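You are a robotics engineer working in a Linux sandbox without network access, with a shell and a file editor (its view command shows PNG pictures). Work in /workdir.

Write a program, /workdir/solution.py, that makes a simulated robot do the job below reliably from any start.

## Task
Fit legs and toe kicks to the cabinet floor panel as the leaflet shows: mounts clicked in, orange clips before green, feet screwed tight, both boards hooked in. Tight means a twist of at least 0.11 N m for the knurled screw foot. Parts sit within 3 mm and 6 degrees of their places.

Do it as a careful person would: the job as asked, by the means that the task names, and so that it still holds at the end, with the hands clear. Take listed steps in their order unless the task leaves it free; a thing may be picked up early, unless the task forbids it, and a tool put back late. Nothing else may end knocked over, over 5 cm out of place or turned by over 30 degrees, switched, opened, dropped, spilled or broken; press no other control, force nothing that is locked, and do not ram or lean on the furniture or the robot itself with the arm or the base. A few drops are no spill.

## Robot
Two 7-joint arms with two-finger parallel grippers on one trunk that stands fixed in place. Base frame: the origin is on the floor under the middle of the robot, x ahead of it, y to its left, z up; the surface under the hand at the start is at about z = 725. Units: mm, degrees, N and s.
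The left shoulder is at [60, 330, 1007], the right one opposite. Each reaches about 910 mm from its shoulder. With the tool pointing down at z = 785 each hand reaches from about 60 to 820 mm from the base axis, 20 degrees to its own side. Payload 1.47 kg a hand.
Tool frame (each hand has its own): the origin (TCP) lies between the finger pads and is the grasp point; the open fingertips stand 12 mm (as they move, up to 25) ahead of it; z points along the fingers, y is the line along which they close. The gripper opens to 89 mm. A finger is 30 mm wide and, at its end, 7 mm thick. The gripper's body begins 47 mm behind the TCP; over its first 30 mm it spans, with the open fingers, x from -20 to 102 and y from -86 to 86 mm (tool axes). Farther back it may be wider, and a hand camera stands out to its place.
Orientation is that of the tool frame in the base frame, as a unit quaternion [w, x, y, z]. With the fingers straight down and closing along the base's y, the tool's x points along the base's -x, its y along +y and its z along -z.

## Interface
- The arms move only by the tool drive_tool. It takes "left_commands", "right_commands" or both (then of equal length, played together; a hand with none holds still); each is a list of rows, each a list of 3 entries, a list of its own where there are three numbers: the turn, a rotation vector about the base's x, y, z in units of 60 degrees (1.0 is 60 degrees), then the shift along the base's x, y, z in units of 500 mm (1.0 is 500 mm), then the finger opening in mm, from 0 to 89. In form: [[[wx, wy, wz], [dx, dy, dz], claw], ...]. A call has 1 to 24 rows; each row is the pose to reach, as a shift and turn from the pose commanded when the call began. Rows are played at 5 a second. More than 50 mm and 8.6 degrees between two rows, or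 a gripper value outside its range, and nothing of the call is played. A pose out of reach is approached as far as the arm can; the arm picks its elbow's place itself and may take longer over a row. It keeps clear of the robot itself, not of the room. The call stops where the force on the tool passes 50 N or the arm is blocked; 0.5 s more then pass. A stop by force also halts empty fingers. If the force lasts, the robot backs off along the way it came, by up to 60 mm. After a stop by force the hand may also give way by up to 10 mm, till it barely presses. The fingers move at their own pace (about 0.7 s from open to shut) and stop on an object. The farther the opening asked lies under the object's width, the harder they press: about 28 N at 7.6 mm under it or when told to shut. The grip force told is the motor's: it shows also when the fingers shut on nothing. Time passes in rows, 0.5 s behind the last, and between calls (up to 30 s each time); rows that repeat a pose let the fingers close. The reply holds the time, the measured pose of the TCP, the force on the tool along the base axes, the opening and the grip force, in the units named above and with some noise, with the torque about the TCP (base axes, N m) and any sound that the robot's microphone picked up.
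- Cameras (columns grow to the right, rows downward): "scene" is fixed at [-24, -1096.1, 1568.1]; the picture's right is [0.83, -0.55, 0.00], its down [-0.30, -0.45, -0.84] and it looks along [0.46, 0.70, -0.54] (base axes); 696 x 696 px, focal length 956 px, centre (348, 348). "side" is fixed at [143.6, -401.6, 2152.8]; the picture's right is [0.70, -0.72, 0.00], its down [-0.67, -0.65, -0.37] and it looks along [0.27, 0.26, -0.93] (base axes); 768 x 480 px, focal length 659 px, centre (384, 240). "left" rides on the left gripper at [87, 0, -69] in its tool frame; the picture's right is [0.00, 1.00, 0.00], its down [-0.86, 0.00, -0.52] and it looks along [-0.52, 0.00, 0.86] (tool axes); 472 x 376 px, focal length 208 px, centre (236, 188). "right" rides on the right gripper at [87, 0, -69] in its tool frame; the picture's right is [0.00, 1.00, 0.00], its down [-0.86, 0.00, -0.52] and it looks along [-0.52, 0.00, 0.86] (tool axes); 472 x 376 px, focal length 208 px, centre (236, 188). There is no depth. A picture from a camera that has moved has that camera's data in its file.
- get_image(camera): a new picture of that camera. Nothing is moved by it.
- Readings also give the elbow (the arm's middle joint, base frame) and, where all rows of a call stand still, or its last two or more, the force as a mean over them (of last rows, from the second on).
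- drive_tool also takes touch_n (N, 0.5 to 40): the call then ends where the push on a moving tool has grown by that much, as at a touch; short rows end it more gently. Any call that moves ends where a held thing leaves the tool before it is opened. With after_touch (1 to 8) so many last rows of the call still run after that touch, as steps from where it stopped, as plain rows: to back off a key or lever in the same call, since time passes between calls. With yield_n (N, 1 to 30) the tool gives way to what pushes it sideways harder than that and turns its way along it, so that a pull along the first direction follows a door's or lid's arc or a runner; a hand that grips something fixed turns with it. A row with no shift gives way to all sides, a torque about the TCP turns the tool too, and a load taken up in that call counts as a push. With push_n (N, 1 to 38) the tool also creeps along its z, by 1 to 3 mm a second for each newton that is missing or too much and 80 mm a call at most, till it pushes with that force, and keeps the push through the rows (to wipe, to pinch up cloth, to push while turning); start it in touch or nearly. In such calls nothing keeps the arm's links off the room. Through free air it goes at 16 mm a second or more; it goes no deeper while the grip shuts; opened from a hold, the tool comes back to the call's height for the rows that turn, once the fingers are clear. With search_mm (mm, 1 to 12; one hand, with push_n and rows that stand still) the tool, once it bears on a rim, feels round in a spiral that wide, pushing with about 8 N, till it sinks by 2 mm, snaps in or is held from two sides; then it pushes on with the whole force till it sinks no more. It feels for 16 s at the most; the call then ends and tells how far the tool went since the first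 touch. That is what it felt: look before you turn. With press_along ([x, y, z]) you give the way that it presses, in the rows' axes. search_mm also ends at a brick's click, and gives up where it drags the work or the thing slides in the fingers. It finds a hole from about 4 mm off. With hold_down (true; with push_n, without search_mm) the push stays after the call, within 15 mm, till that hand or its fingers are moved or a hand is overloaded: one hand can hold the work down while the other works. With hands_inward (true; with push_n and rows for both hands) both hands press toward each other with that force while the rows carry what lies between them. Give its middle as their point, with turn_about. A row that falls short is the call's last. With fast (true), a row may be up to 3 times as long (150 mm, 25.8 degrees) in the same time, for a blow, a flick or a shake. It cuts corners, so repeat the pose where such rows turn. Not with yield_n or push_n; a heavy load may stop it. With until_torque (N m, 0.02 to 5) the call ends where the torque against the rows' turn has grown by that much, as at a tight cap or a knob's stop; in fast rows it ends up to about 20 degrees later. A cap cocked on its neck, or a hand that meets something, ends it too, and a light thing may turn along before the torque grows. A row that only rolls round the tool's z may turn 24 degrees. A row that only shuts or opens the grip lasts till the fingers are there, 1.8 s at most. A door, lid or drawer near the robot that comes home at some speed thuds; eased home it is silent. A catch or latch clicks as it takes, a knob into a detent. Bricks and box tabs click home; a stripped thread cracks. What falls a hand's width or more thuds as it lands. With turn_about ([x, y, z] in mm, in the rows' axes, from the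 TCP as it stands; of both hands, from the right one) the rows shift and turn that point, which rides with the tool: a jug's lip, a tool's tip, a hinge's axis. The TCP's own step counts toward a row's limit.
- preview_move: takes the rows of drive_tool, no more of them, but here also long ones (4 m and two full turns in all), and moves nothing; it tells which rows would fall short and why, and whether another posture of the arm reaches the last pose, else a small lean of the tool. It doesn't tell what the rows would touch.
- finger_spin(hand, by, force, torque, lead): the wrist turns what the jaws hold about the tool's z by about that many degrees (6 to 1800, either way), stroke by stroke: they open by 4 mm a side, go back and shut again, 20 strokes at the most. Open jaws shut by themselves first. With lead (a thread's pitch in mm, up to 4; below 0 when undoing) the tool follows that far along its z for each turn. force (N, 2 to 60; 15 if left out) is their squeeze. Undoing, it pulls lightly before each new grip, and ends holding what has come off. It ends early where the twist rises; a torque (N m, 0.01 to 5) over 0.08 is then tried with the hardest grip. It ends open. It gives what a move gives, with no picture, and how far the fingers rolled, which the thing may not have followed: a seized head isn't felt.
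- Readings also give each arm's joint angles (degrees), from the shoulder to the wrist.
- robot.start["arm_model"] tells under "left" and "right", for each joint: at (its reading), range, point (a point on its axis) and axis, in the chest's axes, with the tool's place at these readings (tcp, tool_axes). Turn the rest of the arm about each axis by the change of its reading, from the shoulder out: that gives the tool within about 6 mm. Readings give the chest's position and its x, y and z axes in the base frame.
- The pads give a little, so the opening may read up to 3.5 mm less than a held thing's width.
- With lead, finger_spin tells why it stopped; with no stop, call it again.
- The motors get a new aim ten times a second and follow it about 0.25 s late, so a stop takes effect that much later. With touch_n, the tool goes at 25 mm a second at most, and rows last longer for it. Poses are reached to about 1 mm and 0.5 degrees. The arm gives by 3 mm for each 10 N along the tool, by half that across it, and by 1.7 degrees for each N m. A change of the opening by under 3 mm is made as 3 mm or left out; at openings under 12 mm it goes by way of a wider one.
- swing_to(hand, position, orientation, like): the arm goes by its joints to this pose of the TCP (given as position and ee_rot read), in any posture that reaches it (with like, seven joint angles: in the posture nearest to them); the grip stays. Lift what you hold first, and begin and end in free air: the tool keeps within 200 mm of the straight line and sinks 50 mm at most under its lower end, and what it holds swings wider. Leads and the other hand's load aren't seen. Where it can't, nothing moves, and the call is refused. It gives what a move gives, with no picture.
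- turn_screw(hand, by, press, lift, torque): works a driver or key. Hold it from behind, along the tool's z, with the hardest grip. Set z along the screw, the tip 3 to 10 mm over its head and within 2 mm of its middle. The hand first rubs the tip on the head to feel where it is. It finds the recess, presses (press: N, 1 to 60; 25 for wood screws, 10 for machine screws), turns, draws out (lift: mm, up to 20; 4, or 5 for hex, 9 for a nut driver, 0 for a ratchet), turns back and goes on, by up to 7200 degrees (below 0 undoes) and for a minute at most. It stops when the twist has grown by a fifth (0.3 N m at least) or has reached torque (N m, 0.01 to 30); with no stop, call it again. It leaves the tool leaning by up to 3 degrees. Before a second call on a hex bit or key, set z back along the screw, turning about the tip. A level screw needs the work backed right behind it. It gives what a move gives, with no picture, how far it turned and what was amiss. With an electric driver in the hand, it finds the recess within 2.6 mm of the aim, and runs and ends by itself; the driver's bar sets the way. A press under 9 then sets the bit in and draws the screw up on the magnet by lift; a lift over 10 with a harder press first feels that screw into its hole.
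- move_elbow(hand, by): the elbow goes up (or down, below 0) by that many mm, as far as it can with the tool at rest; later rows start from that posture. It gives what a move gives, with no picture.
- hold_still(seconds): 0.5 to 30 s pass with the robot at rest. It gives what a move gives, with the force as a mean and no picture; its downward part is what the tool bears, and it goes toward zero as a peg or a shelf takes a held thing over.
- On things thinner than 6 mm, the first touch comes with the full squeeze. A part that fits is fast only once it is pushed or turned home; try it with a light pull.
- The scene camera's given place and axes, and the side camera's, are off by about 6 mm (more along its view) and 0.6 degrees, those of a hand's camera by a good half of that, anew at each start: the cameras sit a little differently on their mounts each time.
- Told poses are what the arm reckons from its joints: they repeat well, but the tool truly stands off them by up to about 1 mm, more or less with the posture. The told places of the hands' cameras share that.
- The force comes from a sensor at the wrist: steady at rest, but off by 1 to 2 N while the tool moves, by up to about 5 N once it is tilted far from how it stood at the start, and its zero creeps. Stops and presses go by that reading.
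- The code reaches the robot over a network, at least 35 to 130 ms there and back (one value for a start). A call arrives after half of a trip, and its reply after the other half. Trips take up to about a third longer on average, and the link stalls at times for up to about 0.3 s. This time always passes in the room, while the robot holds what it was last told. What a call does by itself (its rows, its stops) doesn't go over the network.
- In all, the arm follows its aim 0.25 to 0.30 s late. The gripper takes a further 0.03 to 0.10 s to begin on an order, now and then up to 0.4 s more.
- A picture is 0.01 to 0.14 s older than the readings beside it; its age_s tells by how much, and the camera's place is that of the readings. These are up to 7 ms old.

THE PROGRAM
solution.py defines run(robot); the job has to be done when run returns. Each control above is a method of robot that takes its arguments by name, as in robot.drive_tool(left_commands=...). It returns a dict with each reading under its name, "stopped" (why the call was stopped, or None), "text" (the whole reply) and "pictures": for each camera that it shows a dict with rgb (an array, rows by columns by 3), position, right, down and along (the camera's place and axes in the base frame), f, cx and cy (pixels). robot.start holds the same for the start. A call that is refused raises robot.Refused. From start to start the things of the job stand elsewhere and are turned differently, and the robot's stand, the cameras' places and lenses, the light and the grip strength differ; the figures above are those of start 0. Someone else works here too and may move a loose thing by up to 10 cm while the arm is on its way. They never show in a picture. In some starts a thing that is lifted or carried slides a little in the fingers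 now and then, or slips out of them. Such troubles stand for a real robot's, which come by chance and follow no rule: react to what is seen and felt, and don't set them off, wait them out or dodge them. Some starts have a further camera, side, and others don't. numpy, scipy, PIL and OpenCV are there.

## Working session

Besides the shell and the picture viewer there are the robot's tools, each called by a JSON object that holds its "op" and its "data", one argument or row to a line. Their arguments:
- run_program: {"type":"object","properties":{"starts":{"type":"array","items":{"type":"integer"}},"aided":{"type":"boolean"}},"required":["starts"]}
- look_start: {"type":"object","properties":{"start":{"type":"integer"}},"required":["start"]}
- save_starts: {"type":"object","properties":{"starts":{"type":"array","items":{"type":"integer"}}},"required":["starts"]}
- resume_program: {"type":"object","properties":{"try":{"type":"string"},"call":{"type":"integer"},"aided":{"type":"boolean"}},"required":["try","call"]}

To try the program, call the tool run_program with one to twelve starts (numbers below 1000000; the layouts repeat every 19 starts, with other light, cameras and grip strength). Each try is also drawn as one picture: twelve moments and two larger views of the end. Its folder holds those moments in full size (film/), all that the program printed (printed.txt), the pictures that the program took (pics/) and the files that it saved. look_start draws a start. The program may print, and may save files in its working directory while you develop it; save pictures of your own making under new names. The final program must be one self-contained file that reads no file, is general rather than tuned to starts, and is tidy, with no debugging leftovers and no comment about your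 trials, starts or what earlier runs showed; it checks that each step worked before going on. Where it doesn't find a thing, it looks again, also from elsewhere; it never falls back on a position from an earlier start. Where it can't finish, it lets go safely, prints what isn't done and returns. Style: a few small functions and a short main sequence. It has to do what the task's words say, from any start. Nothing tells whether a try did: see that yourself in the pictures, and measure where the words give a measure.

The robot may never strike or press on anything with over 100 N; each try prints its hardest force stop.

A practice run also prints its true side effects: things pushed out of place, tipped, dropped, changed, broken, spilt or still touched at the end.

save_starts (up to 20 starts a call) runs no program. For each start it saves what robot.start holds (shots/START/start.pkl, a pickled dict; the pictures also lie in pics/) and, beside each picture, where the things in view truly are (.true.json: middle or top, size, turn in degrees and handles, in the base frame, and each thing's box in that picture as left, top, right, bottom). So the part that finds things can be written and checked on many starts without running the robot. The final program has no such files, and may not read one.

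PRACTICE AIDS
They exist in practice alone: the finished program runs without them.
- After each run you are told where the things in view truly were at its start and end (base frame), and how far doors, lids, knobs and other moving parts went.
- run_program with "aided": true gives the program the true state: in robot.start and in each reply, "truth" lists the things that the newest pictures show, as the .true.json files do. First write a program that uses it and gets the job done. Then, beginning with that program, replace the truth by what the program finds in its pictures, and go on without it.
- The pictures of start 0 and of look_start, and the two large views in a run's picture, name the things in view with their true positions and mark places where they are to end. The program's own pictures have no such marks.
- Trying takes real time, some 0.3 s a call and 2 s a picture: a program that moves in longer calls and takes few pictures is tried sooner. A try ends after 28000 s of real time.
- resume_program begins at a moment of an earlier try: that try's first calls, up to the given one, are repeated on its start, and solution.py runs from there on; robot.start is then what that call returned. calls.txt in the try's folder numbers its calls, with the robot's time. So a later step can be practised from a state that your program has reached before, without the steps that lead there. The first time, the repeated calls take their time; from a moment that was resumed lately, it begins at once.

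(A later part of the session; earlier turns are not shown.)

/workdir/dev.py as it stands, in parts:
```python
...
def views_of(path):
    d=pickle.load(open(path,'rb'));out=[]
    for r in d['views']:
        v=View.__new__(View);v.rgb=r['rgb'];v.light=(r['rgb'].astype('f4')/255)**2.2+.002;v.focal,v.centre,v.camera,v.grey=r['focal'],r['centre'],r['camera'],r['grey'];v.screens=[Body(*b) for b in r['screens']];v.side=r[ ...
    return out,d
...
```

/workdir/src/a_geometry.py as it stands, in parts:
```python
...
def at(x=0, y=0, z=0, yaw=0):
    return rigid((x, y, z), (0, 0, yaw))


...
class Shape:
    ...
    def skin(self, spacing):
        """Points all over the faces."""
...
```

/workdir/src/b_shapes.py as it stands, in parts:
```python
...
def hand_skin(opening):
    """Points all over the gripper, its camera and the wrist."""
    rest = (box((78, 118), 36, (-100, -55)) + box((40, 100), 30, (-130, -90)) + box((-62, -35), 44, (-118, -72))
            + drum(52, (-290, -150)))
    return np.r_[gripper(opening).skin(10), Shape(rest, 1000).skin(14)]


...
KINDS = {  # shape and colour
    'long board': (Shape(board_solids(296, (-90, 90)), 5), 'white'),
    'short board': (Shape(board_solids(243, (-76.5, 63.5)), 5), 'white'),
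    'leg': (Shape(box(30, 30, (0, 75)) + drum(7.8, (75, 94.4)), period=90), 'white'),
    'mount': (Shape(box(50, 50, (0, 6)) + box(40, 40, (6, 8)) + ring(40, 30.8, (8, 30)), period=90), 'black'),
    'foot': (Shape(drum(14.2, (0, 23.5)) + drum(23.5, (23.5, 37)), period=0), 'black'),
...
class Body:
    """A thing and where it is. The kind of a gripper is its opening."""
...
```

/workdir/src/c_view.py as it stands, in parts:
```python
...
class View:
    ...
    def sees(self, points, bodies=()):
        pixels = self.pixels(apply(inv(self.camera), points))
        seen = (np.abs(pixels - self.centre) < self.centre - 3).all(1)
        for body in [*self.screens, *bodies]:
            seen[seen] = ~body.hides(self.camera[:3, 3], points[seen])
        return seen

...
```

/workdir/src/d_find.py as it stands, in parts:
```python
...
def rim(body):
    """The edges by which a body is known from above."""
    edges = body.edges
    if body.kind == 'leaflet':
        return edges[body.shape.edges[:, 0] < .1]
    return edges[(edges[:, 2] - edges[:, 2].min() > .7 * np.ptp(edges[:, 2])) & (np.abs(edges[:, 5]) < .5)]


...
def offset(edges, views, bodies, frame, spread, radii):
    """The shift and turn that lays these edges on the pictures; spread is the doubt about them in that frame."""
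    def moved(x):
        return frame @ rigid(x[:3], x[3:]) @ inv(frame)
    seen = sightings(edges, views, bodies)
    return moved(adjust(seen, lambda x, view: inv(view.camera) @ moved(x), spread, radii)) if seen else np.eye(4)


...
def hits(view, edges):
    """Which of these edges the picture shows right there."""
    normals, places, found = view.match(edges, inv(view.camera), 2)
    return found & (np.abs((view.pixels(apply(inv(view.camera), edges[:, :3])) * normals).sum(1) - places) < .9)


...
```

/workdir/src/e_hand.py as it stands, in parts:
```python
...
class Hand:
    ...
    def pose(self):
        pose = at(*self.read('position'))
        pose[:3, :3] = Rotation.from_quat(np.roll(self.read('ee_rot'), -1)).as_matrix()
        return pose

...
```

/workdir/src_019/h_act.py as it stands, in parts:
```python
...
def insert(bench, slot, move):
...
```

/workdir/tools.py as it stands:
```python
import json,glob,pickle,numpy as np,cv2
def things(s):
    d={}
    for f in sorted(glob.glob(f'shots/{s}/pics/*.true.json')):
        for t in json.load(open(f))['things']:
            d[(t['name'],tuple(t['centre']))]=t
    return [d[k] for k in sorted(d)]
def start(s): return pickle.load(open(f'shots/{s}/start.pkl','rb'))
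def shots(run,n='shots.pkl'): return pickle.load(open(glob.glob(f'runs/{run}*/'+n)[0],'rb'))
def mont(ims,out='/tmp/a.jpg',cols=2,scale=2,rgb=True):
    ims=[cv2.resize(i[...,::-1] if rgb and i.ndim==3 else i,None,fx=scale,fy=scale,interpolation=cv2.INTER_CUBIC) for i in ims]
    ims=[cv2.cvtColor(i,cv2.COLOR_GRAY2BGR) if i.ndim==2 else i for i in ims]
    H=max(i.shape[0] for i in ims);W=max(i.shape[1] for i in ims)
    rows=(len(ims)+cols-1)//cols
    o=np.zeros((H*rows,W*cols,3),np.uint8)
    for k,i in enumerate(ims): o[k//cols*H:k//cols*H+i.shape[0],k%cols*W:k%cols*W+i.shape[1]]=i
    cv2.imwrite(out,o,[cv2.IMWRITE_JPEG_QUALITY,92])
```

```bash
cd /workdir && cat mock.py res.py lg.sh t15.py dev.py; for d in runs/019_*; do echo $d $(tail -1 $d/log.txt 2>/dev/null || find $d -name log.txt | xargs tail -1); done; ls runs/019_start77 | head -30
```

```text
from dev import *
import traceback
class Mock:
    """Ideal arms, blank pictures; checks the row limits."""
    Refused=type('Refused',(Exception,),{})
    def __init__(s):
        s.start=start(0);s.cmd={};s.open={'left':88,'right':88};s.twist=0;s.turned=0;s.n=0;s.t=0;s.width=40
    def reply(s,**k):
        s.n+=1;r=dict(stopped=None,text='',time_s=s.t,pictures={})
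        for h,P in s.cmd.items():
            r.update({h+'_position':list(P[:3,3]),h+'_ee_rot':list(np.roll(Rotation.from_matrix(P[:3,:3]).as_quat(),1)),h+'_opening':s.open[h],h+'_wrist_force':[0,0,0.],h+'_wrist_torque':[0,0,s.twist if s.open[h]<50 else 0.],h+'_joint angles':[0.]*7,h+'_grip_force':28})
        return r|k
    def hold_still(s,seconds): s.t+=seconds+.5;return s.reply()
    def preview_move(s,**k):
        rows=next(iter(k.values()));assert 1<=len(rows)<=24,len(rows);json.dumps(k);return s.reply()
    def swing_to(s,hand,position,orientation,like):
        P=at(*position);P[:3,:3]=Rotation.from_quat(np.roll(orientation,-1)).as_matrix();s.cmd[hand]=P;s.t+=1;return s.reply()
    def get_image(s,camera):
        C=s.cmd[camera]@rigid((87,0,-69))@np.array([[0,-.857,-.515,0],[1,0,0,0],[0,-.515,.857,0],[0,0,0,1]])
        return s.reply(pictures={camera:dict(rgb=np.full((376,472,3),120,'u1'),position=C[:3,3],right=C[:3,0],down=C[:3,1],along=C[:3,2],f=208,cx=236,cy=188)})
    def drive_tool(s,**k):
        json.dumps(k);more={}
        for h in('left','right'):
            rows=k.get(h+'_commands')
            if not rows: continue
            assert len(rows)<=24;f=3 if k.get('fast') else 1;w0=np.zeros(3);d0=np.zeros(3);P0=s.cmd[h]
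            for w,d,o in rows:
                w,d=np.array(w)*60,np.array(d)*500
                assert norm(d-d0)<=50*f and norm(w-w0)<=8.6*f and 0<=o<=89,(norm(d-d0),norm(w-w0),o)
                w0,d0=w,d
            P=rigid(turn=w)@P0;P[:3,3]=P0[:3,3]+d;s.t+=.2*len(rows)+.7
            if 'touch_n' in k and sys._getframe(3).f_code.co_name=='set_down': P[2,3]+=12*(len(rows)<24 or P[2,3]<770)
            s.cmd[h]=P;s.open[h]=o if o>0 else s.width
            if 'push_n' in k: more['heard']='snap'
            if 'until_torque' in k:
                s.turned+=norm(w);s.twist=0
                if s.turned>2160: s.turned=0;s.twist=.18;more['stopped']='torque'
        return s.reply(**more)
def go(run):
    R=Mock();b=Bench(R);load_state(b,pickle.load(open(sorted(glob.glob(run+'/state*'))[0],'rb')))
    for h in b.hands: R.cmd[h.side]=h.aim.copy()
    for h in b.hands: h.rest()
    o=[run[-2:],'L%d'%(int(run.split('start')[1])%19),str([k for k in KINDS if b.missing(k)] or '')]
    def lg(*a):
        if a[0]=='MOVE': R.width=a[6];o.append(f'{a[4][0].upper()}{a[5]}'+('>' if a[7] is None else '')+(f'({a[8]:.0f})' if a[8]>6 else ''))
        if a[0]=='SWEEP': R.width=49;o.append(f'[{a[1][0]}{a[2]}:{a[3]}]')
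        if a[0]=='MISHAP': o.append(f'!{a[1]}')
    import dev;G=dev.__dict__;G['evidence']=evidence;G['log']=lg;G['resurvey']=lambda *a:None
    try:
        for slot in SLOTS: fill(b,slot)
        for h in b.hands: h.park()
    except Exception: o.append(traceback.format_exc()[-300:])
    print(*o,R.n,round(R.t))
ev=evidence
def evidence(*a): ev(*a);return np.ones(3)
def print_(*a):pass
for r in sys.argv[1:]: go(r)
# res.py RUN STATE_N [body]  -> builds solution.py that goes on from that saved state
import sys,glob,base64,os
run,n=sys.argv[1],int(sys.argv[2])
d=open(glob.glob(f'/workdir/runs/{run}*/state{n:04d}.pkl')[0],'rb').read()
body=open(sys.argv[3]).read() if len(sys.argv)>3 else '''    for slot in SLOTS:
        if slot not in bench.filled or slot.kind=='foot' and bench.filled[slot][2,3]>95.01: fill(bench, slot)
    for hand in bench.hands: hand.park()
'''
open('/tmp/res_x.py','w').write(f'''def run(robot):
    import base64
    robot.start = dict(robot.start)
    robot.start.setdefault('arm_model', {{s: dict(point=[0, [60, y, 0]]) for s, y in (('left', 330), ('right', -330))}})
    bench=Bench(robot);load_state(bench,pickle.loads(base64.b64decode({base64.b64encode(d)!r})));LOG['n']={n}
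{body}''')
os.system('python3 /workdir/build.py /tmp/res_x.py')
# lg.sh run from to [pattern to drop]
awk -v a=$2 -v b=$3 '$1>=a && $1<=b' runs/$1*/log.txt | grep -v " find \| body ${4:+\|$4}" | sed "s/ q \[[^]]*\]//; s/  */ /g; s/{'push_n': \([0-9]*\)[^}]*}/push\1/; s/{'touch_n': \([0-9]*\)}/touch\1/; s/stopped in row \([0-9]*\) ([a-z ]*)/STOP\1/; s/the force on the tool changed.*/touch/; s/\[ /[/g; s/ \]/]/g" | cut -c1-150
from dev import *
def show(V,bodies,n=3):
    ims=[]
    for b in bodies:
        vs=sorted(V,key=lambda v:-v.sees(b.edges[:,:3],[b]).sum()/norm(v.camera[:3,3]-b.middle))[:n]
        for v in vs:
            e=b.edges;ims.append(overlay(v,[(e[v.sees(e[:,:3],[b]),:3],(255,0,0))],size=250))
    return ims
if __name__=='__main__':
  ims=[]
  for run,kind,c in (('78','mount',(758,-140)),('81','mount',(535,-108)),('82','mount',(660,-9)),('84','leg',(771,-35))):
    f=glob.glob(f'runs/019_start{run}/resurveyall*')[-1];f=sorted(glob.glob(f'runs/019_start{run}/resurveyall*'))[-1]
    V,_=views_of(f);st=pickle.load(open(f.replace('resurveyall','state'),'rb'))
    old=[(70, 90), (70, -90), (-70, 90), (-70, -90)]
    bodies=[Body('panel',st['panel'])]+[Body('mount' if i<4 else 'leg',st['panel']@p) for i,p in st['filled'].items()]+[Body(*b) for b in st['loose']+st['fixtures']]
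    V=sorted(V,key=lambda v:-v.sees(np.array([[*c,750.]])).sum()/norm(v.camera[:2,3]-c))[:5]
    t0=time.time();P=stray_candidates(kind,V,bodies,np.array(c),20);t1=time.time()
    R=[(*settled(Body(kind,p),V,bodies),k) for k,p in enumerate(P)];R.sort(key=lambda r:-r[1])
    print(run,round(t1-t0,1),round(time.time()-t1,1),*[(k,round(s,2),b.middle.round(),round(lean(b.pose))) for b,s,k in R[:5]])
    ims+=show(V,[R[0][0]])
  mont(ims,cols=6,scale=1)
import glob,time,re,sys
from tools import *
for f in sorted(glob.glob('/workdir/src/*.py')): exec(compile(open(f).read(),f,'exec'))
def log(*a):
    if VERBOSE[0]: print(*a)
VERBOSE=[0]
def save(*a,**k):pass
def save_state(*a):pass
class FakeRobot:
    start=start(0);Refused=Exception
def bench_of(path):
    b=Bench(FakeRobot);load_state(b,pickle.load(open(path,'rb')));return b
def views_of(path):
    d=pickle.load(open(path,'rb'));out=[]
    for r in d['views']:
        v=View.__new__(View);v.rgb=r['rgb'];v.light=(r['rgb'].astype('f4')/255)**2.2+.002;v.focal,v.centre,v.camera,v.grey=r['focal'],r['centre'],r['camera'],r['grey'];v.screens=[Body(*b) for b in r['screens']];v.side=r['side'];out.append(v)
    return out,d
def overlay(v,items,zoom=True,size=400):
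    U=[v.pixels(apply(inv(v.camera),P[:,:3])) for P,c in items]
    if zoom:
        u=U[0] if len(U[0]) else np.array([[0,0],[400,400.]]);c=(u.max(0)+u.min(0))/2;h=max((u.max(0)-u.min(0)).max()/2*1.4,20);k=size/2/h;W=H=size
    else: c=v.centre;k=size/400;W,H=int(v.rgb.shape[1]*k),int(v.rgb.shape[0]*k)
    A=np.array([[k,0,W/2-k*c[0]],[0,k,H/2-k*c[1]]]);w=cv2.warpAffine((255*(v.rgb/255)**.7).astype('u1'),A,(W,H),flags=cv2.INTER_CUBIC)
    for u,(P,col) in zip(U,items):
        for q in u:
            if np.abs(q).max()<2000: cv2.circle(w,tuple((((q-c)*k+[W/2,H/2])*16).astype(int)),16,col,-1,cv2.LINE_AA,4)
    return w
runs/019_start77 574 935.5 end real 1788 cpu 63
runs/019_start78 213 342.7 end real 649 cpu 84
runs/019_start79 1649 2160.2 end real 3874 cpu 165
runs/019_start80 1757 2296.9 end real 4276 cpu 167
runs/019_start81 270 427.3 end real 776 cpu 89
runs/019_start82 193 300.2 end real 568 cpu 81
runs/019_start83 1524 2028.1 end real 3745 cpu 167
runs/019_start84 389 604.9 end real 1159 cpu 133
after0089.pkl
after0118.pkl
after0147.pkl
after0195.pkl
after0223.pkl
after0259.pkl
after0290.pkl
after0318.pkl
after0347.pkl
after0374.pkl
after0401.pkl
after0427.pkl
after0454.pkl
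calls.txt
film
film.png
log.txt
pick0066.pkl
pick0070.pkl
pick0095.pkl
pick0099.pkl
pick0124.pkl
pick0128.pkl
pick0151.pkl
pick0155.pkl
pick0172.pkl
pick0176.pkl
pick0201.pkl
pick0205.pkl
pick0227.pkl
```

View /workdir/start0/pics/000_scene.png

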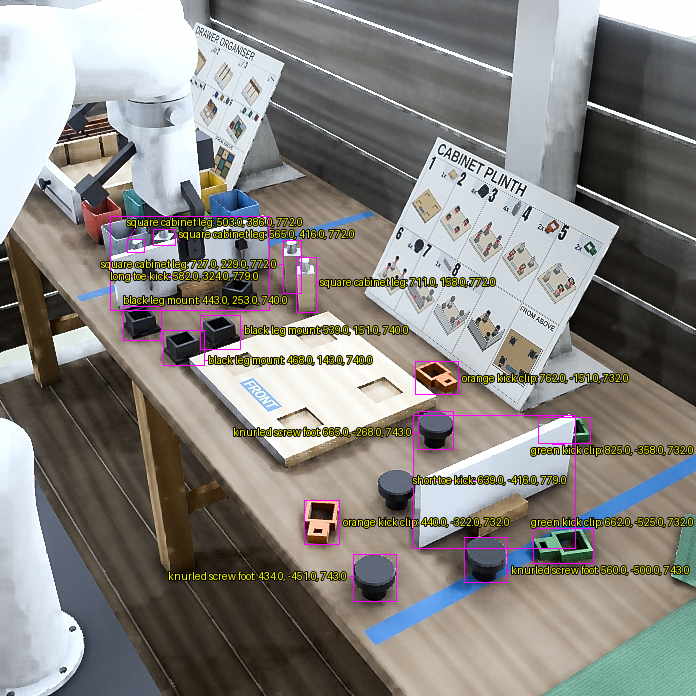

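```bash
cd /workdir && grep -h "SWEEP\|STROKE" runs/019_start77/log.txt | head -20; sh lg.sh 019_start77 500 574 | tail -45; grep -h "MISHAP" runs/019_*/log.txt
```

```text
 455  721.3 SWEEP right 0 240 0
 464  740.6 STROKE 240 105.7 0.01
 469  754.3 STROKE 240 104.3 0.01
 474  768.2 STROKE 240 103.0 0.021
 479  782.0 STROKE 240 101.7 0.01
 484  795.8 STROKE 240 100.3 0.02
 489  809.5 STROKE 240 99.0 0.03
 494  823.4 STROKE 240 97.7 0.021
 499  837.1 STROKE 240 96.3 0.01
 504  850.9 STROKE 232 95.0 -0.13
 508  858.5 STROKE 8 95.0 -0.18
 512  863.3 STROKE 0 95.0 -0.13
 516  868.3 STROKE 0 95.0 -0.01
 520  872.9 STROKE 0 95.0 -0.01
 524  877.4 STROKE 0 95.0 -0.03
 528  882.0 STROKE 0 95.0 -0.04
 532  886.6 STROKE 0 95.0 -0.079
 536  891.4 STROKE 0 95.0 -0.12
 540  896.2 STROKE 0 95.0 -0.13
 544  900.8 STROKE 0 95.0 -0.13
 540 896.2 STROKE 0 95.0 -0.13
 541 897.1 . r 1 {'fast': True} [660.6 -58.5 864.2] F [0.6 0.3 -0.1] T [-0.03 0.1 0.01] o 57.6 
 542 898.7 . r 1 [660.7 -58.5 864.4] F [0.7 0.3 0.1] T [-0.01 0.11 0.02] o 48.5 
 543 899.7 . r 30 {'until_torque': 0.1} [661.5 -60.1 863.8] F [1.6 -1.3 0.2] T [-0.18 -0.02 -0.13] o 48.8 STOP2: the torque grew by the amount 
 544 900.8 . r 1 [660.8 -57.9 864.3] F [0.7 0.5 0.] T [-0.04 0.12 0.] o 57.6 
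 544 900.8 STROKE 0 95.0 -0.13
 545 901.7 . r 1 {'fast': True} [659.4 -58.5 864.2] F [0.4 0.6 0.3] T [-0.07 0.07 0.01] o 57.6 
 546 903.3 . r 1 [659.4 -58.5 864.7] F [0.5 0.6 0.3] T [-0.06 0.09 0.01] o 48.5 
 547 904.3 . r 30 {'until_torque': 0.1} [659.9 -58.6 864.5] F [1.5 -0.1 -0.1] T [-0.14 -0.02 0.] o 48.8 STOP2: the torque grew by the amount 
 548 905.4 . r 1 [659.6 -58.2 865.2] F [1. 0.3 0.1] T [-0.03 0.16 0.01] o 57.2 
 548 905.4 STROKE 0 95.0 -0.01
 549 906.2 . r 1 {'fast': True} [660.5 -59.8 863.6] F [0.8 0.7 0.] T [-0.1 0.13 0.02] o 57.2 
 550 907.9 . r 1 [660.5 -59.7 863.9] F [0.6 0.4 0.] T [-0.04 0.1 0.02] o 48.8 
 551 908.9 . r 30 {'until_torque': 0.1} [661. -59.5 863.8] F [1.1 -0.7 0.2] T [-0.13 0.05 -0.01] o 48.8 STOP2: the torque grew by the amount 
 552 910.0 . r 1 [661. -59.1 864.2] F [0.7 0.4 0.] T [-0.02 0.12 0.02] o 57.2 
 552 910.0 STROKE 0 95.0 -0.031
 553 910.8 . r 1 {'fast': True} [660.2 -59.5 864.2] F [0.7 0.7 -0.1] T [-0.08 0.12 0.01] o 57.2 
 554 912.5 . r 1 [660.2 -59.4 864.4] F [0.9 0.5 -0.1] T [-0.04 0.14 0.01] o 48.8 
 555 913.5 . r 30 {'until_torque': 0.1} [660.5 -59.5 864.4] F [1.1 0.1 -0.1] T [-0.1 0.09 -0.01] o 48.8 STOP2: the torque grew by the amount 
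 556 914.5 . r 1 [660.5 -59.4 864.5] F [0.6 0.6 0.] T [-0.05 0.11 0.01] o 57.2 
 556 914.5 STROKE 0 95.0 -0.02
 557 915.4 . r 1 {'fast': True} [660.5 -59.4 863.4] F [0.4 0.7 0.] T [-0.08 0.08 0.01] o 57.2 
 558 917.0 . r 1 [660.7 -59.9 864.] F [0.5 0.5 -0.2] T [-0.06 0.08 0.01] o 48.8 
 559 918.1 . r 30 {'until_torque': 0.1} [661.2 -60.3 863.9] F [1.3 -0.3 0.1] T [-0.12 0.06 -0.02] o 48.8 STOP2: the torque grew by the amount 
 560 919.1 . r 1 [660.4 -59.6 864.] F [0.3 0.6 -0.1] T [-0.08 0.07 0.] o 57.2 
 560 919.1 STROKE 0 95.0 -0.02
 561 920.0 . r 1 {'fast': True} [659.9 -59.2 863.6] F [0.8 0.4 0.2] T [-0.03 0.13 0.02] o 57.2 
 562 921.6 . r 1 [660. -59.2 864.] F [0.6 0.3 0.3] T [-0.01 0.1 0.01] o 48.8 
 563 922.6 . r 30 {'until_torque': 0.1} [660.4 -59.7 863.9] F [1.2 -0.4 -0.1] T [-0.11 0.08 -0.09] o 48.8 STOP2: the torque grew by the amount 
 564 923.7 . r 1 [660.2 -59.1 863.8] F [0.5 0.4 -0.2] T [-0.03 0.1 0.01] o 57.2 
 564 923.7 STROKE 0 95.0 -0.1
 565 924.6 . r 1 {'fast': True} [660.2 -59.2 863.6] F [0.7 0.4 0.] T [-0.04 0.11 0.02] o 57.2 
 566 926.2 . r 1 [660.3 -59.1 863.9] F [0.5 0.4 0.] T [-0.03 0.09 0.01] o 48.5 
 567 927.2 . r 30 {'until_torque': 0.1} [660.9 -59.6 863.8] F [1.1 -1. 0.] T [-0.07 0.12 -0.09] o 48.8 STOP2: the torque grew by the amount 
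 568 928.3 . r 1 [660. -58.7 863.9] F [0.8 0.5 0.] T [-0.06 0.14 0.01] o 57.6 
 568 928.3 STROKE 0 95.0 -0.1
 569 929.2 . r 1 {'fast': True} [659.9 -58.1 865.2] F [0.6 0.8 0.4] T [-0.07 0.11 0.02] o 57.6 
 570 930.8 . r 1 [659.9 -58.4 864.8] F [0.8 0.7 0.1] T [-0.06 0.13 0.02] o 48.8 
 571 931.8 . r 30 {'until_torque': 0.1} [661.2 -60.5 864.1] F [2.8 -1.5 0.3] T [-0.09 -0.13 -0.14] o 48.8 STOP2: the torque grew by the amount 
 572 932.9 . r 1 [660. -58.4 864.2] F [0.5 0.6 0.1] T [-0.05 0.1 0.02] o 57.6 
 572 932.9 STROKE 0 95.0 -0.158
 573 933.9 . r 1 {'fast': True} [659.4 -57.9 864.2] F [0.8 0.4 0.1] T [-0.03 0.13 0.02] o 57.6 
 574 935.5 . r 1 [659.7 -58.2 864.5] F [0.7 0.6 0.1] T [-0.05 0.12 0.01] o 48.5 
 574 935.5 Traceback (most recent call last):
 574 935.5 end real 1788 cpu 63
 104  184.8 MISHAP the right hand was held up
 110  172.8 MISHAP the right hand was held up
 892 1267.2 MISHAP the foot does not get tight
1264 1690.3 MISHAP the foot does not get tight
1539 2004.6 MISHAP the foot does not get tight
1594 2083.8 MISHAP the foot does not get tight
1649 2160.2 MISHAP the foot does not get tight
 125  213.9 MISHAP a mount has been moved
 521  769.5 MISHAP the green clip would not go in
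 552  803.1 MISHAP the right hand was held up
1013 1444.5 MISHAP the foot does not get tight
1385 1873.4 MISHAP the foot does not get tight
1757 2296.9 MISHAP the foot does not get tight
 162  274.4 MISHAP the left hand was held up
  83  142.1 MISHAP the part is not in the fingers
 153  244.5 MISHAP a mount has been moved
 839 1210.6 MISHAP the foot does not get tight
1211 1641.0 MISHAP the foot does not get tight
1414 1877.4 MISHAP the foot does not get tight
1469 1950.3 MISHAP the foot does not get tight
1524 2028.1 MISHAP the foot does not get tight
 221  350.3 MISHAP the right hand was held up
 279  443.6 MISHAP the right hand was held up
```

```bash
cd /workdir && sh lg.sh 019_start77 60 125; cat runs/019_start77/printed.txt | head -30
```

```text
 61 84.4 calibrate [1.07 -1.67 -4.01 0.1 0.12 -0.24 -4.83 -0.99 1.76 -0.03 -0.28 0.17 1.47 6.2 0. 0. 0. -0.32] [589. -149.5 725.] [array([0.97, 1. , 1
 62 116.8 . r 0 swing [450.1 -460.7 999.9] F [0.4 0.7 -0.6] T [-0.09 0.03 -0.04] o 88.7 
 63 116.8 MOVE 0 mount [468.6 287.5 725. 67.2 0.] left 10 40 0 3.1
 64 119.5 . l 9 [468.4 285.7 877.] F [0.3 -0.2 -0.1] T [0.02 0.01 -0.02] o 50.0 
 66 120.6 around long board [558. 129.] [-0.32 -0.38 -0.15] [0.84 0.62 1.97] 
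 66 120.6 around mount [469. 287.] [0.12 0.32 0.07] [0.71 0.78 1.58] *
 67 121.7 . l 1 [467.5 285.9 877.] F [-0.4 -0.2 0.1] T [0.03 -0.04 -0.01] o 50.0 
 68 125.6 . l 16 touch5 [467.8 285.8 800.3] F [-0.5 -0.2 -0.2] T [0.03 -0.09 -0.02] o 50.0 
 70 126.7 around long board [558. 129.] [0. 0. 0.] [nan nan nan] 
 70 126.7 around mount [468. 288.] [0.33 0.24 -0.08] [0.84 0.92 1.69] *
 71 127.7 . l 1 [467.5 286.1 800.1] F [-0.4 -0.2 0.] T [0.04 -0.05 -0.02] o 50.0 
 72 130.2 . l 9 touch5 [467.5 287. 760.] F [-0.4 -0.4 0.2] T [0.07 -0.06 -0.02] o 50.0 
 73 131.3 . l 1 [467.7 287. 760.3] F [-0.4 -0.3 0.1] T [0.06 -0.03 -0.01] o 40.1 
 73 131.3 picked [0.72 -0.06 -0.45 0.04 0.09 0.07]
 74 133.4 . l 7 [467.2 286.6 887.4] F [-0.4 -0.4 -0.4] T [0.07 -0.05 -0.02] o 40.1 
 75 138.8 . l 19 [657.5 -58.6 887.7] F [-0.6 -0.1 -0.1] T [0.02 -0.07 -0.01] o 40.1 
 77 139.9 slide mount [1.5 -2. -1.] 0.72 [1. -1. 0.] 0.68 
 77 139.9 held [-0.15 0.1 -0.02 0. -0.07 0.01]
 77 139.9 panel [0.36 -0.42 -0.35 0.06 0.2 -0.02]
 77 139.9 host [0.18 -0.07 0. 0. 0. -0.04]
 78 141.1 . l 1 [656.8 -59.9 887.6] F [-0.4 0. -0.1] T [0.01 -0.05 -0.02] o 40.1 
 79 146.0 . l 21 touch5 [657.9 -59.7 784.1] F [-0.4 -0.3 -0.2] T [0.04 -0.05 -0.01] o 40.1 
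 81 147.1 slide mount [1.5 -2. -1.] 0.66 [1. -1. -1.] 0.65 
 81 147.1 held [0.28 0.07 -0.02 0.01 -0.2 -0.03]
 81 147.1 panel [0.33 0.35 -0.79 -0.09 0.14 0.05]
 81 147.1 host [0. 0. 0. 0. 0. 0.]
 82 148.3 . l 1 [658.2 -59.2 784.8] F [-0.5 -0.3 0.] T [0.05 -0.06 0.] o 40.1 
 83 150.7 . l 7 touch6 [658.8 -59.1 773.4] F [-0.6 0. 1.] T [0.01 -0.08 -0.01] o 40.1 STOP7: touch
 83 150.7 PECK mount 0 IN 2.7 [0.79 -0.14 -0.02 -0.15 -0.27] left 10
 84 153.8 . l 12 push26 [658.7 -59.6 772.2] F [-0.5 0.1 24.7] T [0.07 0.03 -0.03] o 40.1 snap
 85 155.7 . l 1 [658.7 -59.6 772.2] F [-0.2 -0.1 0.4] T [0.03 -0.01 -0.02] o 50.0 
 86 156.6 . l 0 swing [658.6 -59.1 776.4] F [-0.2 -0.2 0.3] T [0.04 -0.01 -0.01] o 50.0 
 87 158.5 . l 6 [658.1 -59.9 877.] F [-0.6 -0.2 0.] T [0.05 -0.08 -0.01] o 50.0 
 89 159.6 panel [-0.03 -0.03 -0.32 0.04 0.19 -0.09]
 89 159.6 AFTER mount [0.28 0.09 0. 0. 0. 0.57] [0.75 0.94 1.73]
 90 164.7 . l 14 [451. 461.2 999.8] F [-0.3 -0.1 0.3] T [0.02 -0.03 -0.01] o 50.0 
 91 166.8 . l 0 swing [450.3 461.5 1000.2] F [-0.3 -0.2 0.2] T [0.03 -0.03 -0.01] o 50.0 
 92 166.8 MOVE 1 mount [611.1 58. 725. 83.3 0.] right 0 40 0 4.1
 93 171.0 . r 16 [610.5 58.1 874.7] F [-0.1 0.8 -0.5] T [-0.09 0.02 0.] o 50.0 
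 95 172.1 around long board [558. 129.] [-0.14 -0.2 -0.] [0.93 0.64 1.97] 
 95 172.1 around leg [716. 46.] [0.3 0.58 0.57] [0.82 0.7 1.7] 
 95 172.1 around leg [677. 206.] [-0. 0. 0.] [nan nan nan] 
 95 172.1 around mount [498. 63.] [0.04 0.1 0.42] [0.94 0.86 1.63] 
 95 172.1 around mount [611. 58.] [0.33 0.03 -0.28] [0.9 0.9 1.75] *
 95 172.1 around mount [766. 147.] [0.14 0.29 -0.13] [0.91 0.91 1.64] 
 96 174.0 . r 1 [611. 57.6 875.2] F [0.3 0.5 -0.2] T [-0.06 0.06 0.01] o 50.0 
 97 177.9 . r 16 touch5 [611.3 56.7 797.2] F [0.7 0.5 -0.1] T [-0.06 0.1 0.01] o 50.0 
 99 179.0 around long board [558. 129.] [0.16 -0.55 -0.02] [0.94 0.56 1.97] 
 99 179.0 around leg [716. 46.] [0.66 1.48 -0.03] [0.75 0.77 0.] 
 99 179.0 around leg [677. 206.] [-0. 0. 0.] [nan nan nan] 
 99 179.0 around mount [498. 63.] [0.1 -0.14 0.28] [0.76 0.9 1.45] 
 99 179.0 around mount [611. 58.] [-0.4 -0.27 0.36] [0.86 0.87 1.44] *
 99 179.0 around mount [766. 147.] [0. 0. 0.] [nan nan nan] 
 100 180.2 . r 1 [611.2 56.8 797.5] F [0.3 0.4 0.] T [-0.06 0.06 0.01] o 50.0 
 101 182.6 . r 9 touch5 [611.4 57. 757.5] F [0.3 0.2 -0.1] T [-0.03 0.07 0.01] o 50.0 
 102 184.3 . r 1 [611.5 57.1 757.7] F [0.3 0.4 -0.1] T [-0.04 0.05 0.02] o 40.1 
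 102 184.3 picked [-0.77 0.29 -0.21 -0.01 -0.16 0.06]
 103 186.3 . r 7 [611.2 57.2 883.9] F [0.4 0.4 -0.6] T [-0.05 0.09 0.01] o 40.1 
 104 189.9 . r 14 [659.5 -239.7 884.2] F [0. 0.6 -0.5] T [-0.08 0.01 0.01] o 40.1 
 106 191.1 slide mount [0. 0. -1.] 0.8 [0. 0. -1.] 0.8 
 106 191.1 held [0.22 -0.6 -0.02 0. 0.02 0.1]
 106 191.1 panel [-0.63 0.06 0.16 -0.04 0.13 0.08]
 106 191.1 host [0.01 -0.03 0. 0. 0. 0.05]
 107 192.2 . r 1 [659. -240.4 884.6] F [0.2 0.3 -0.5] T [-0.05 0.05 0.01] o 40.1 
 108 197.1 . r 21 touch5 [659.6 -240. 783.1] F [0.6 0.4 -0.5] T [-0.06 0.1 0.01] o 40.1 
 110 198.2 slide mount [1. -1. -1.] 0.79 [1. -1. -1.] 0.79 
 110 198.2 held [0.03 -0.1 -0.02 0.02 -0.05 -0.09]
 110 198.2 panel [-0.23 0.22 -0.27 -0.01 0.15 -0.01]
 110 198.2 host [0. 0. 0. 0. 0. -0.]
 111 199.4 . r 1 [659.5 -240.1 782.8] F [0.6 0.2 -0.4] T [-0.03 0.1 0.01] o 40.1 
 112 201.6 . r 7 touch6 [659.5 -240. 770.9] F [0.4 0.4 0.2] T [-0.06 0.11 0.02] o 40.1 STOP7: touch
 112 201.6 PECK mount 0 IN 1.8 [0.32 0.05 -0.01 0.24 0.01] right 0
 113 204.7 . r 12 push26 [659.7 -239.8 769.5] F [-0.9 0.3 25.] T [-0.07 0.16 0.02] o 40.1 snap
 114 206.2 . r 1 [659.7 -239.8 769.5] F [0.4 0.2 -0.2] T [-0.02 0.08 0.02] o 50.0 
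 115 207.1 . r 0 swing [659.5 -240. 773.5] F [0.4 0.5 -0.3] T [-0.07 0.06 0.02] o 50.0 
 116 209.0 . r 6 [659.7 -240.2 874.9] F [0.6 0.5 -0.4] T [-0.07 0.09 0.02] o 50.0 
 118 210.1 panel [0.84 0.26 0.14 -0.06 0.1 0.06]
 118 210.1 AFTER mount [-0.01 0. 0. 0. 0. 0.01] [0.8 0.92 1.67]
 119 213.1 . r 8 [449.9 -461.6 999.9] F [0.5 0.7 -0.7] T [-0.09 0.05 -0.04] o 50.0 
 120 214.1 . r 0 swing [450.2 -462.2 999.7] F [0.7 0.9 -0.7] T [-0.13 0.08 -0.04] o 50.0 
 121 214.1 MOVE 2 mount [498.1 63.3 725. -0.3 0.] left -10 40 90 3.7
 122 218.0 . l 14 [497.5 61.1 876.3] F [-0.5 -0.4 0.] T [0.07 -0.06 -0.04] o 50.0 
 124 219.1 around long board [558. 129.] [0.7 -0.44 -0.3] [nan nan nan] 
 124 219.1 around mount [498. 63.] [0.97 -0.68 0.55] [0.86 0.75 1.77] *
 125 220.2 . l 1 [498.5 61.5 876.8] F [-0.5 -0.4 0.2] T [0.06 -0.07 -0.04] o 50.0 
Refused: row 1 steps farther than a row can; nothing moved
```

```bash
cd /workdir && grep -h "AFTER" runs/019_*/log.txt | sed 's/.*AFTER //; s/\[[^]]*\] //' | tr -d '[]' | awk '{k=$1; n=NF; c[k]++; a=($(n-2)+$(n-1))/2; if(!(k in m)||a<m[k])m[k]=a; if(!(k in t)||$n<t[k])t[k]=$n} END{for(k in c)print k,c[k],m[k],t[k]}'
cat > /tmp/q.py <<'E'
import sys;sys.path.insert(0,'/workdir')
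from dev import *
print(len(hand_skin(50)),{k:len(v[0].skin(10)) for k,v in KINDS.items()})
R=[]
for f in sorted(glob.glob('runs/019_start*/seat*.pkl'))[::4]:
    V,d=views_of(f);v=V[0];p=Body('panel',d['panel']);out=[]
    for shift in (np.eye(4),at(25,0),at(0,25),at(18,18,0,5)):
        q=Body('panel',p.pose@shift)
        s=offset(rim(q),[v],[q],q.pose,(5,5,1,.3,.3,2),(8,6,4,3,2,2))
        q.pose=s@q.pose;e=rim(q);e=e[v.sees(e[:,:3],[q])]
        out.append((round(hits(v,e).mean(),2) if len(e) else -1))
    R.append(out+[len(e)])
R=np.array(R);print(np.percentile(R,[0,5,25,50,75,95,100],axis=0).round(2))
E
python3 /tmp/q.py
```

```text
orange 8 0.79 1.54
leg 17 0.54 0.16
foot 4 0.405 1.52
mount 24 0.62 1.14
green 8 0.785 1.29
2216 {'long board': 918, 'short board': 788, 'leg': 188, 'mount': 346, 'foot': 148, 'orange clip': 214, 'green clip': 214, 'panel': 3892, 'stand': 256, 'leaflet': 2992, 'next bay': 3186}
[[  0.8    0.23   0.33   0.09  56.  ]
 [  0.83   0.28   0.41   0.11  69.2 ]
 [  0.88   0.38   0.47   0.15  96.5 ]
 [  0.91   0.42   0.51   0.19 118.  ]
 [  0.96   0.46   0.55   0.25 157.5 ]
 [  1.     0.51   0.66   0.31 182.7 ]
 [  1.     0.59   0.72   0.67 204.  ]]
```

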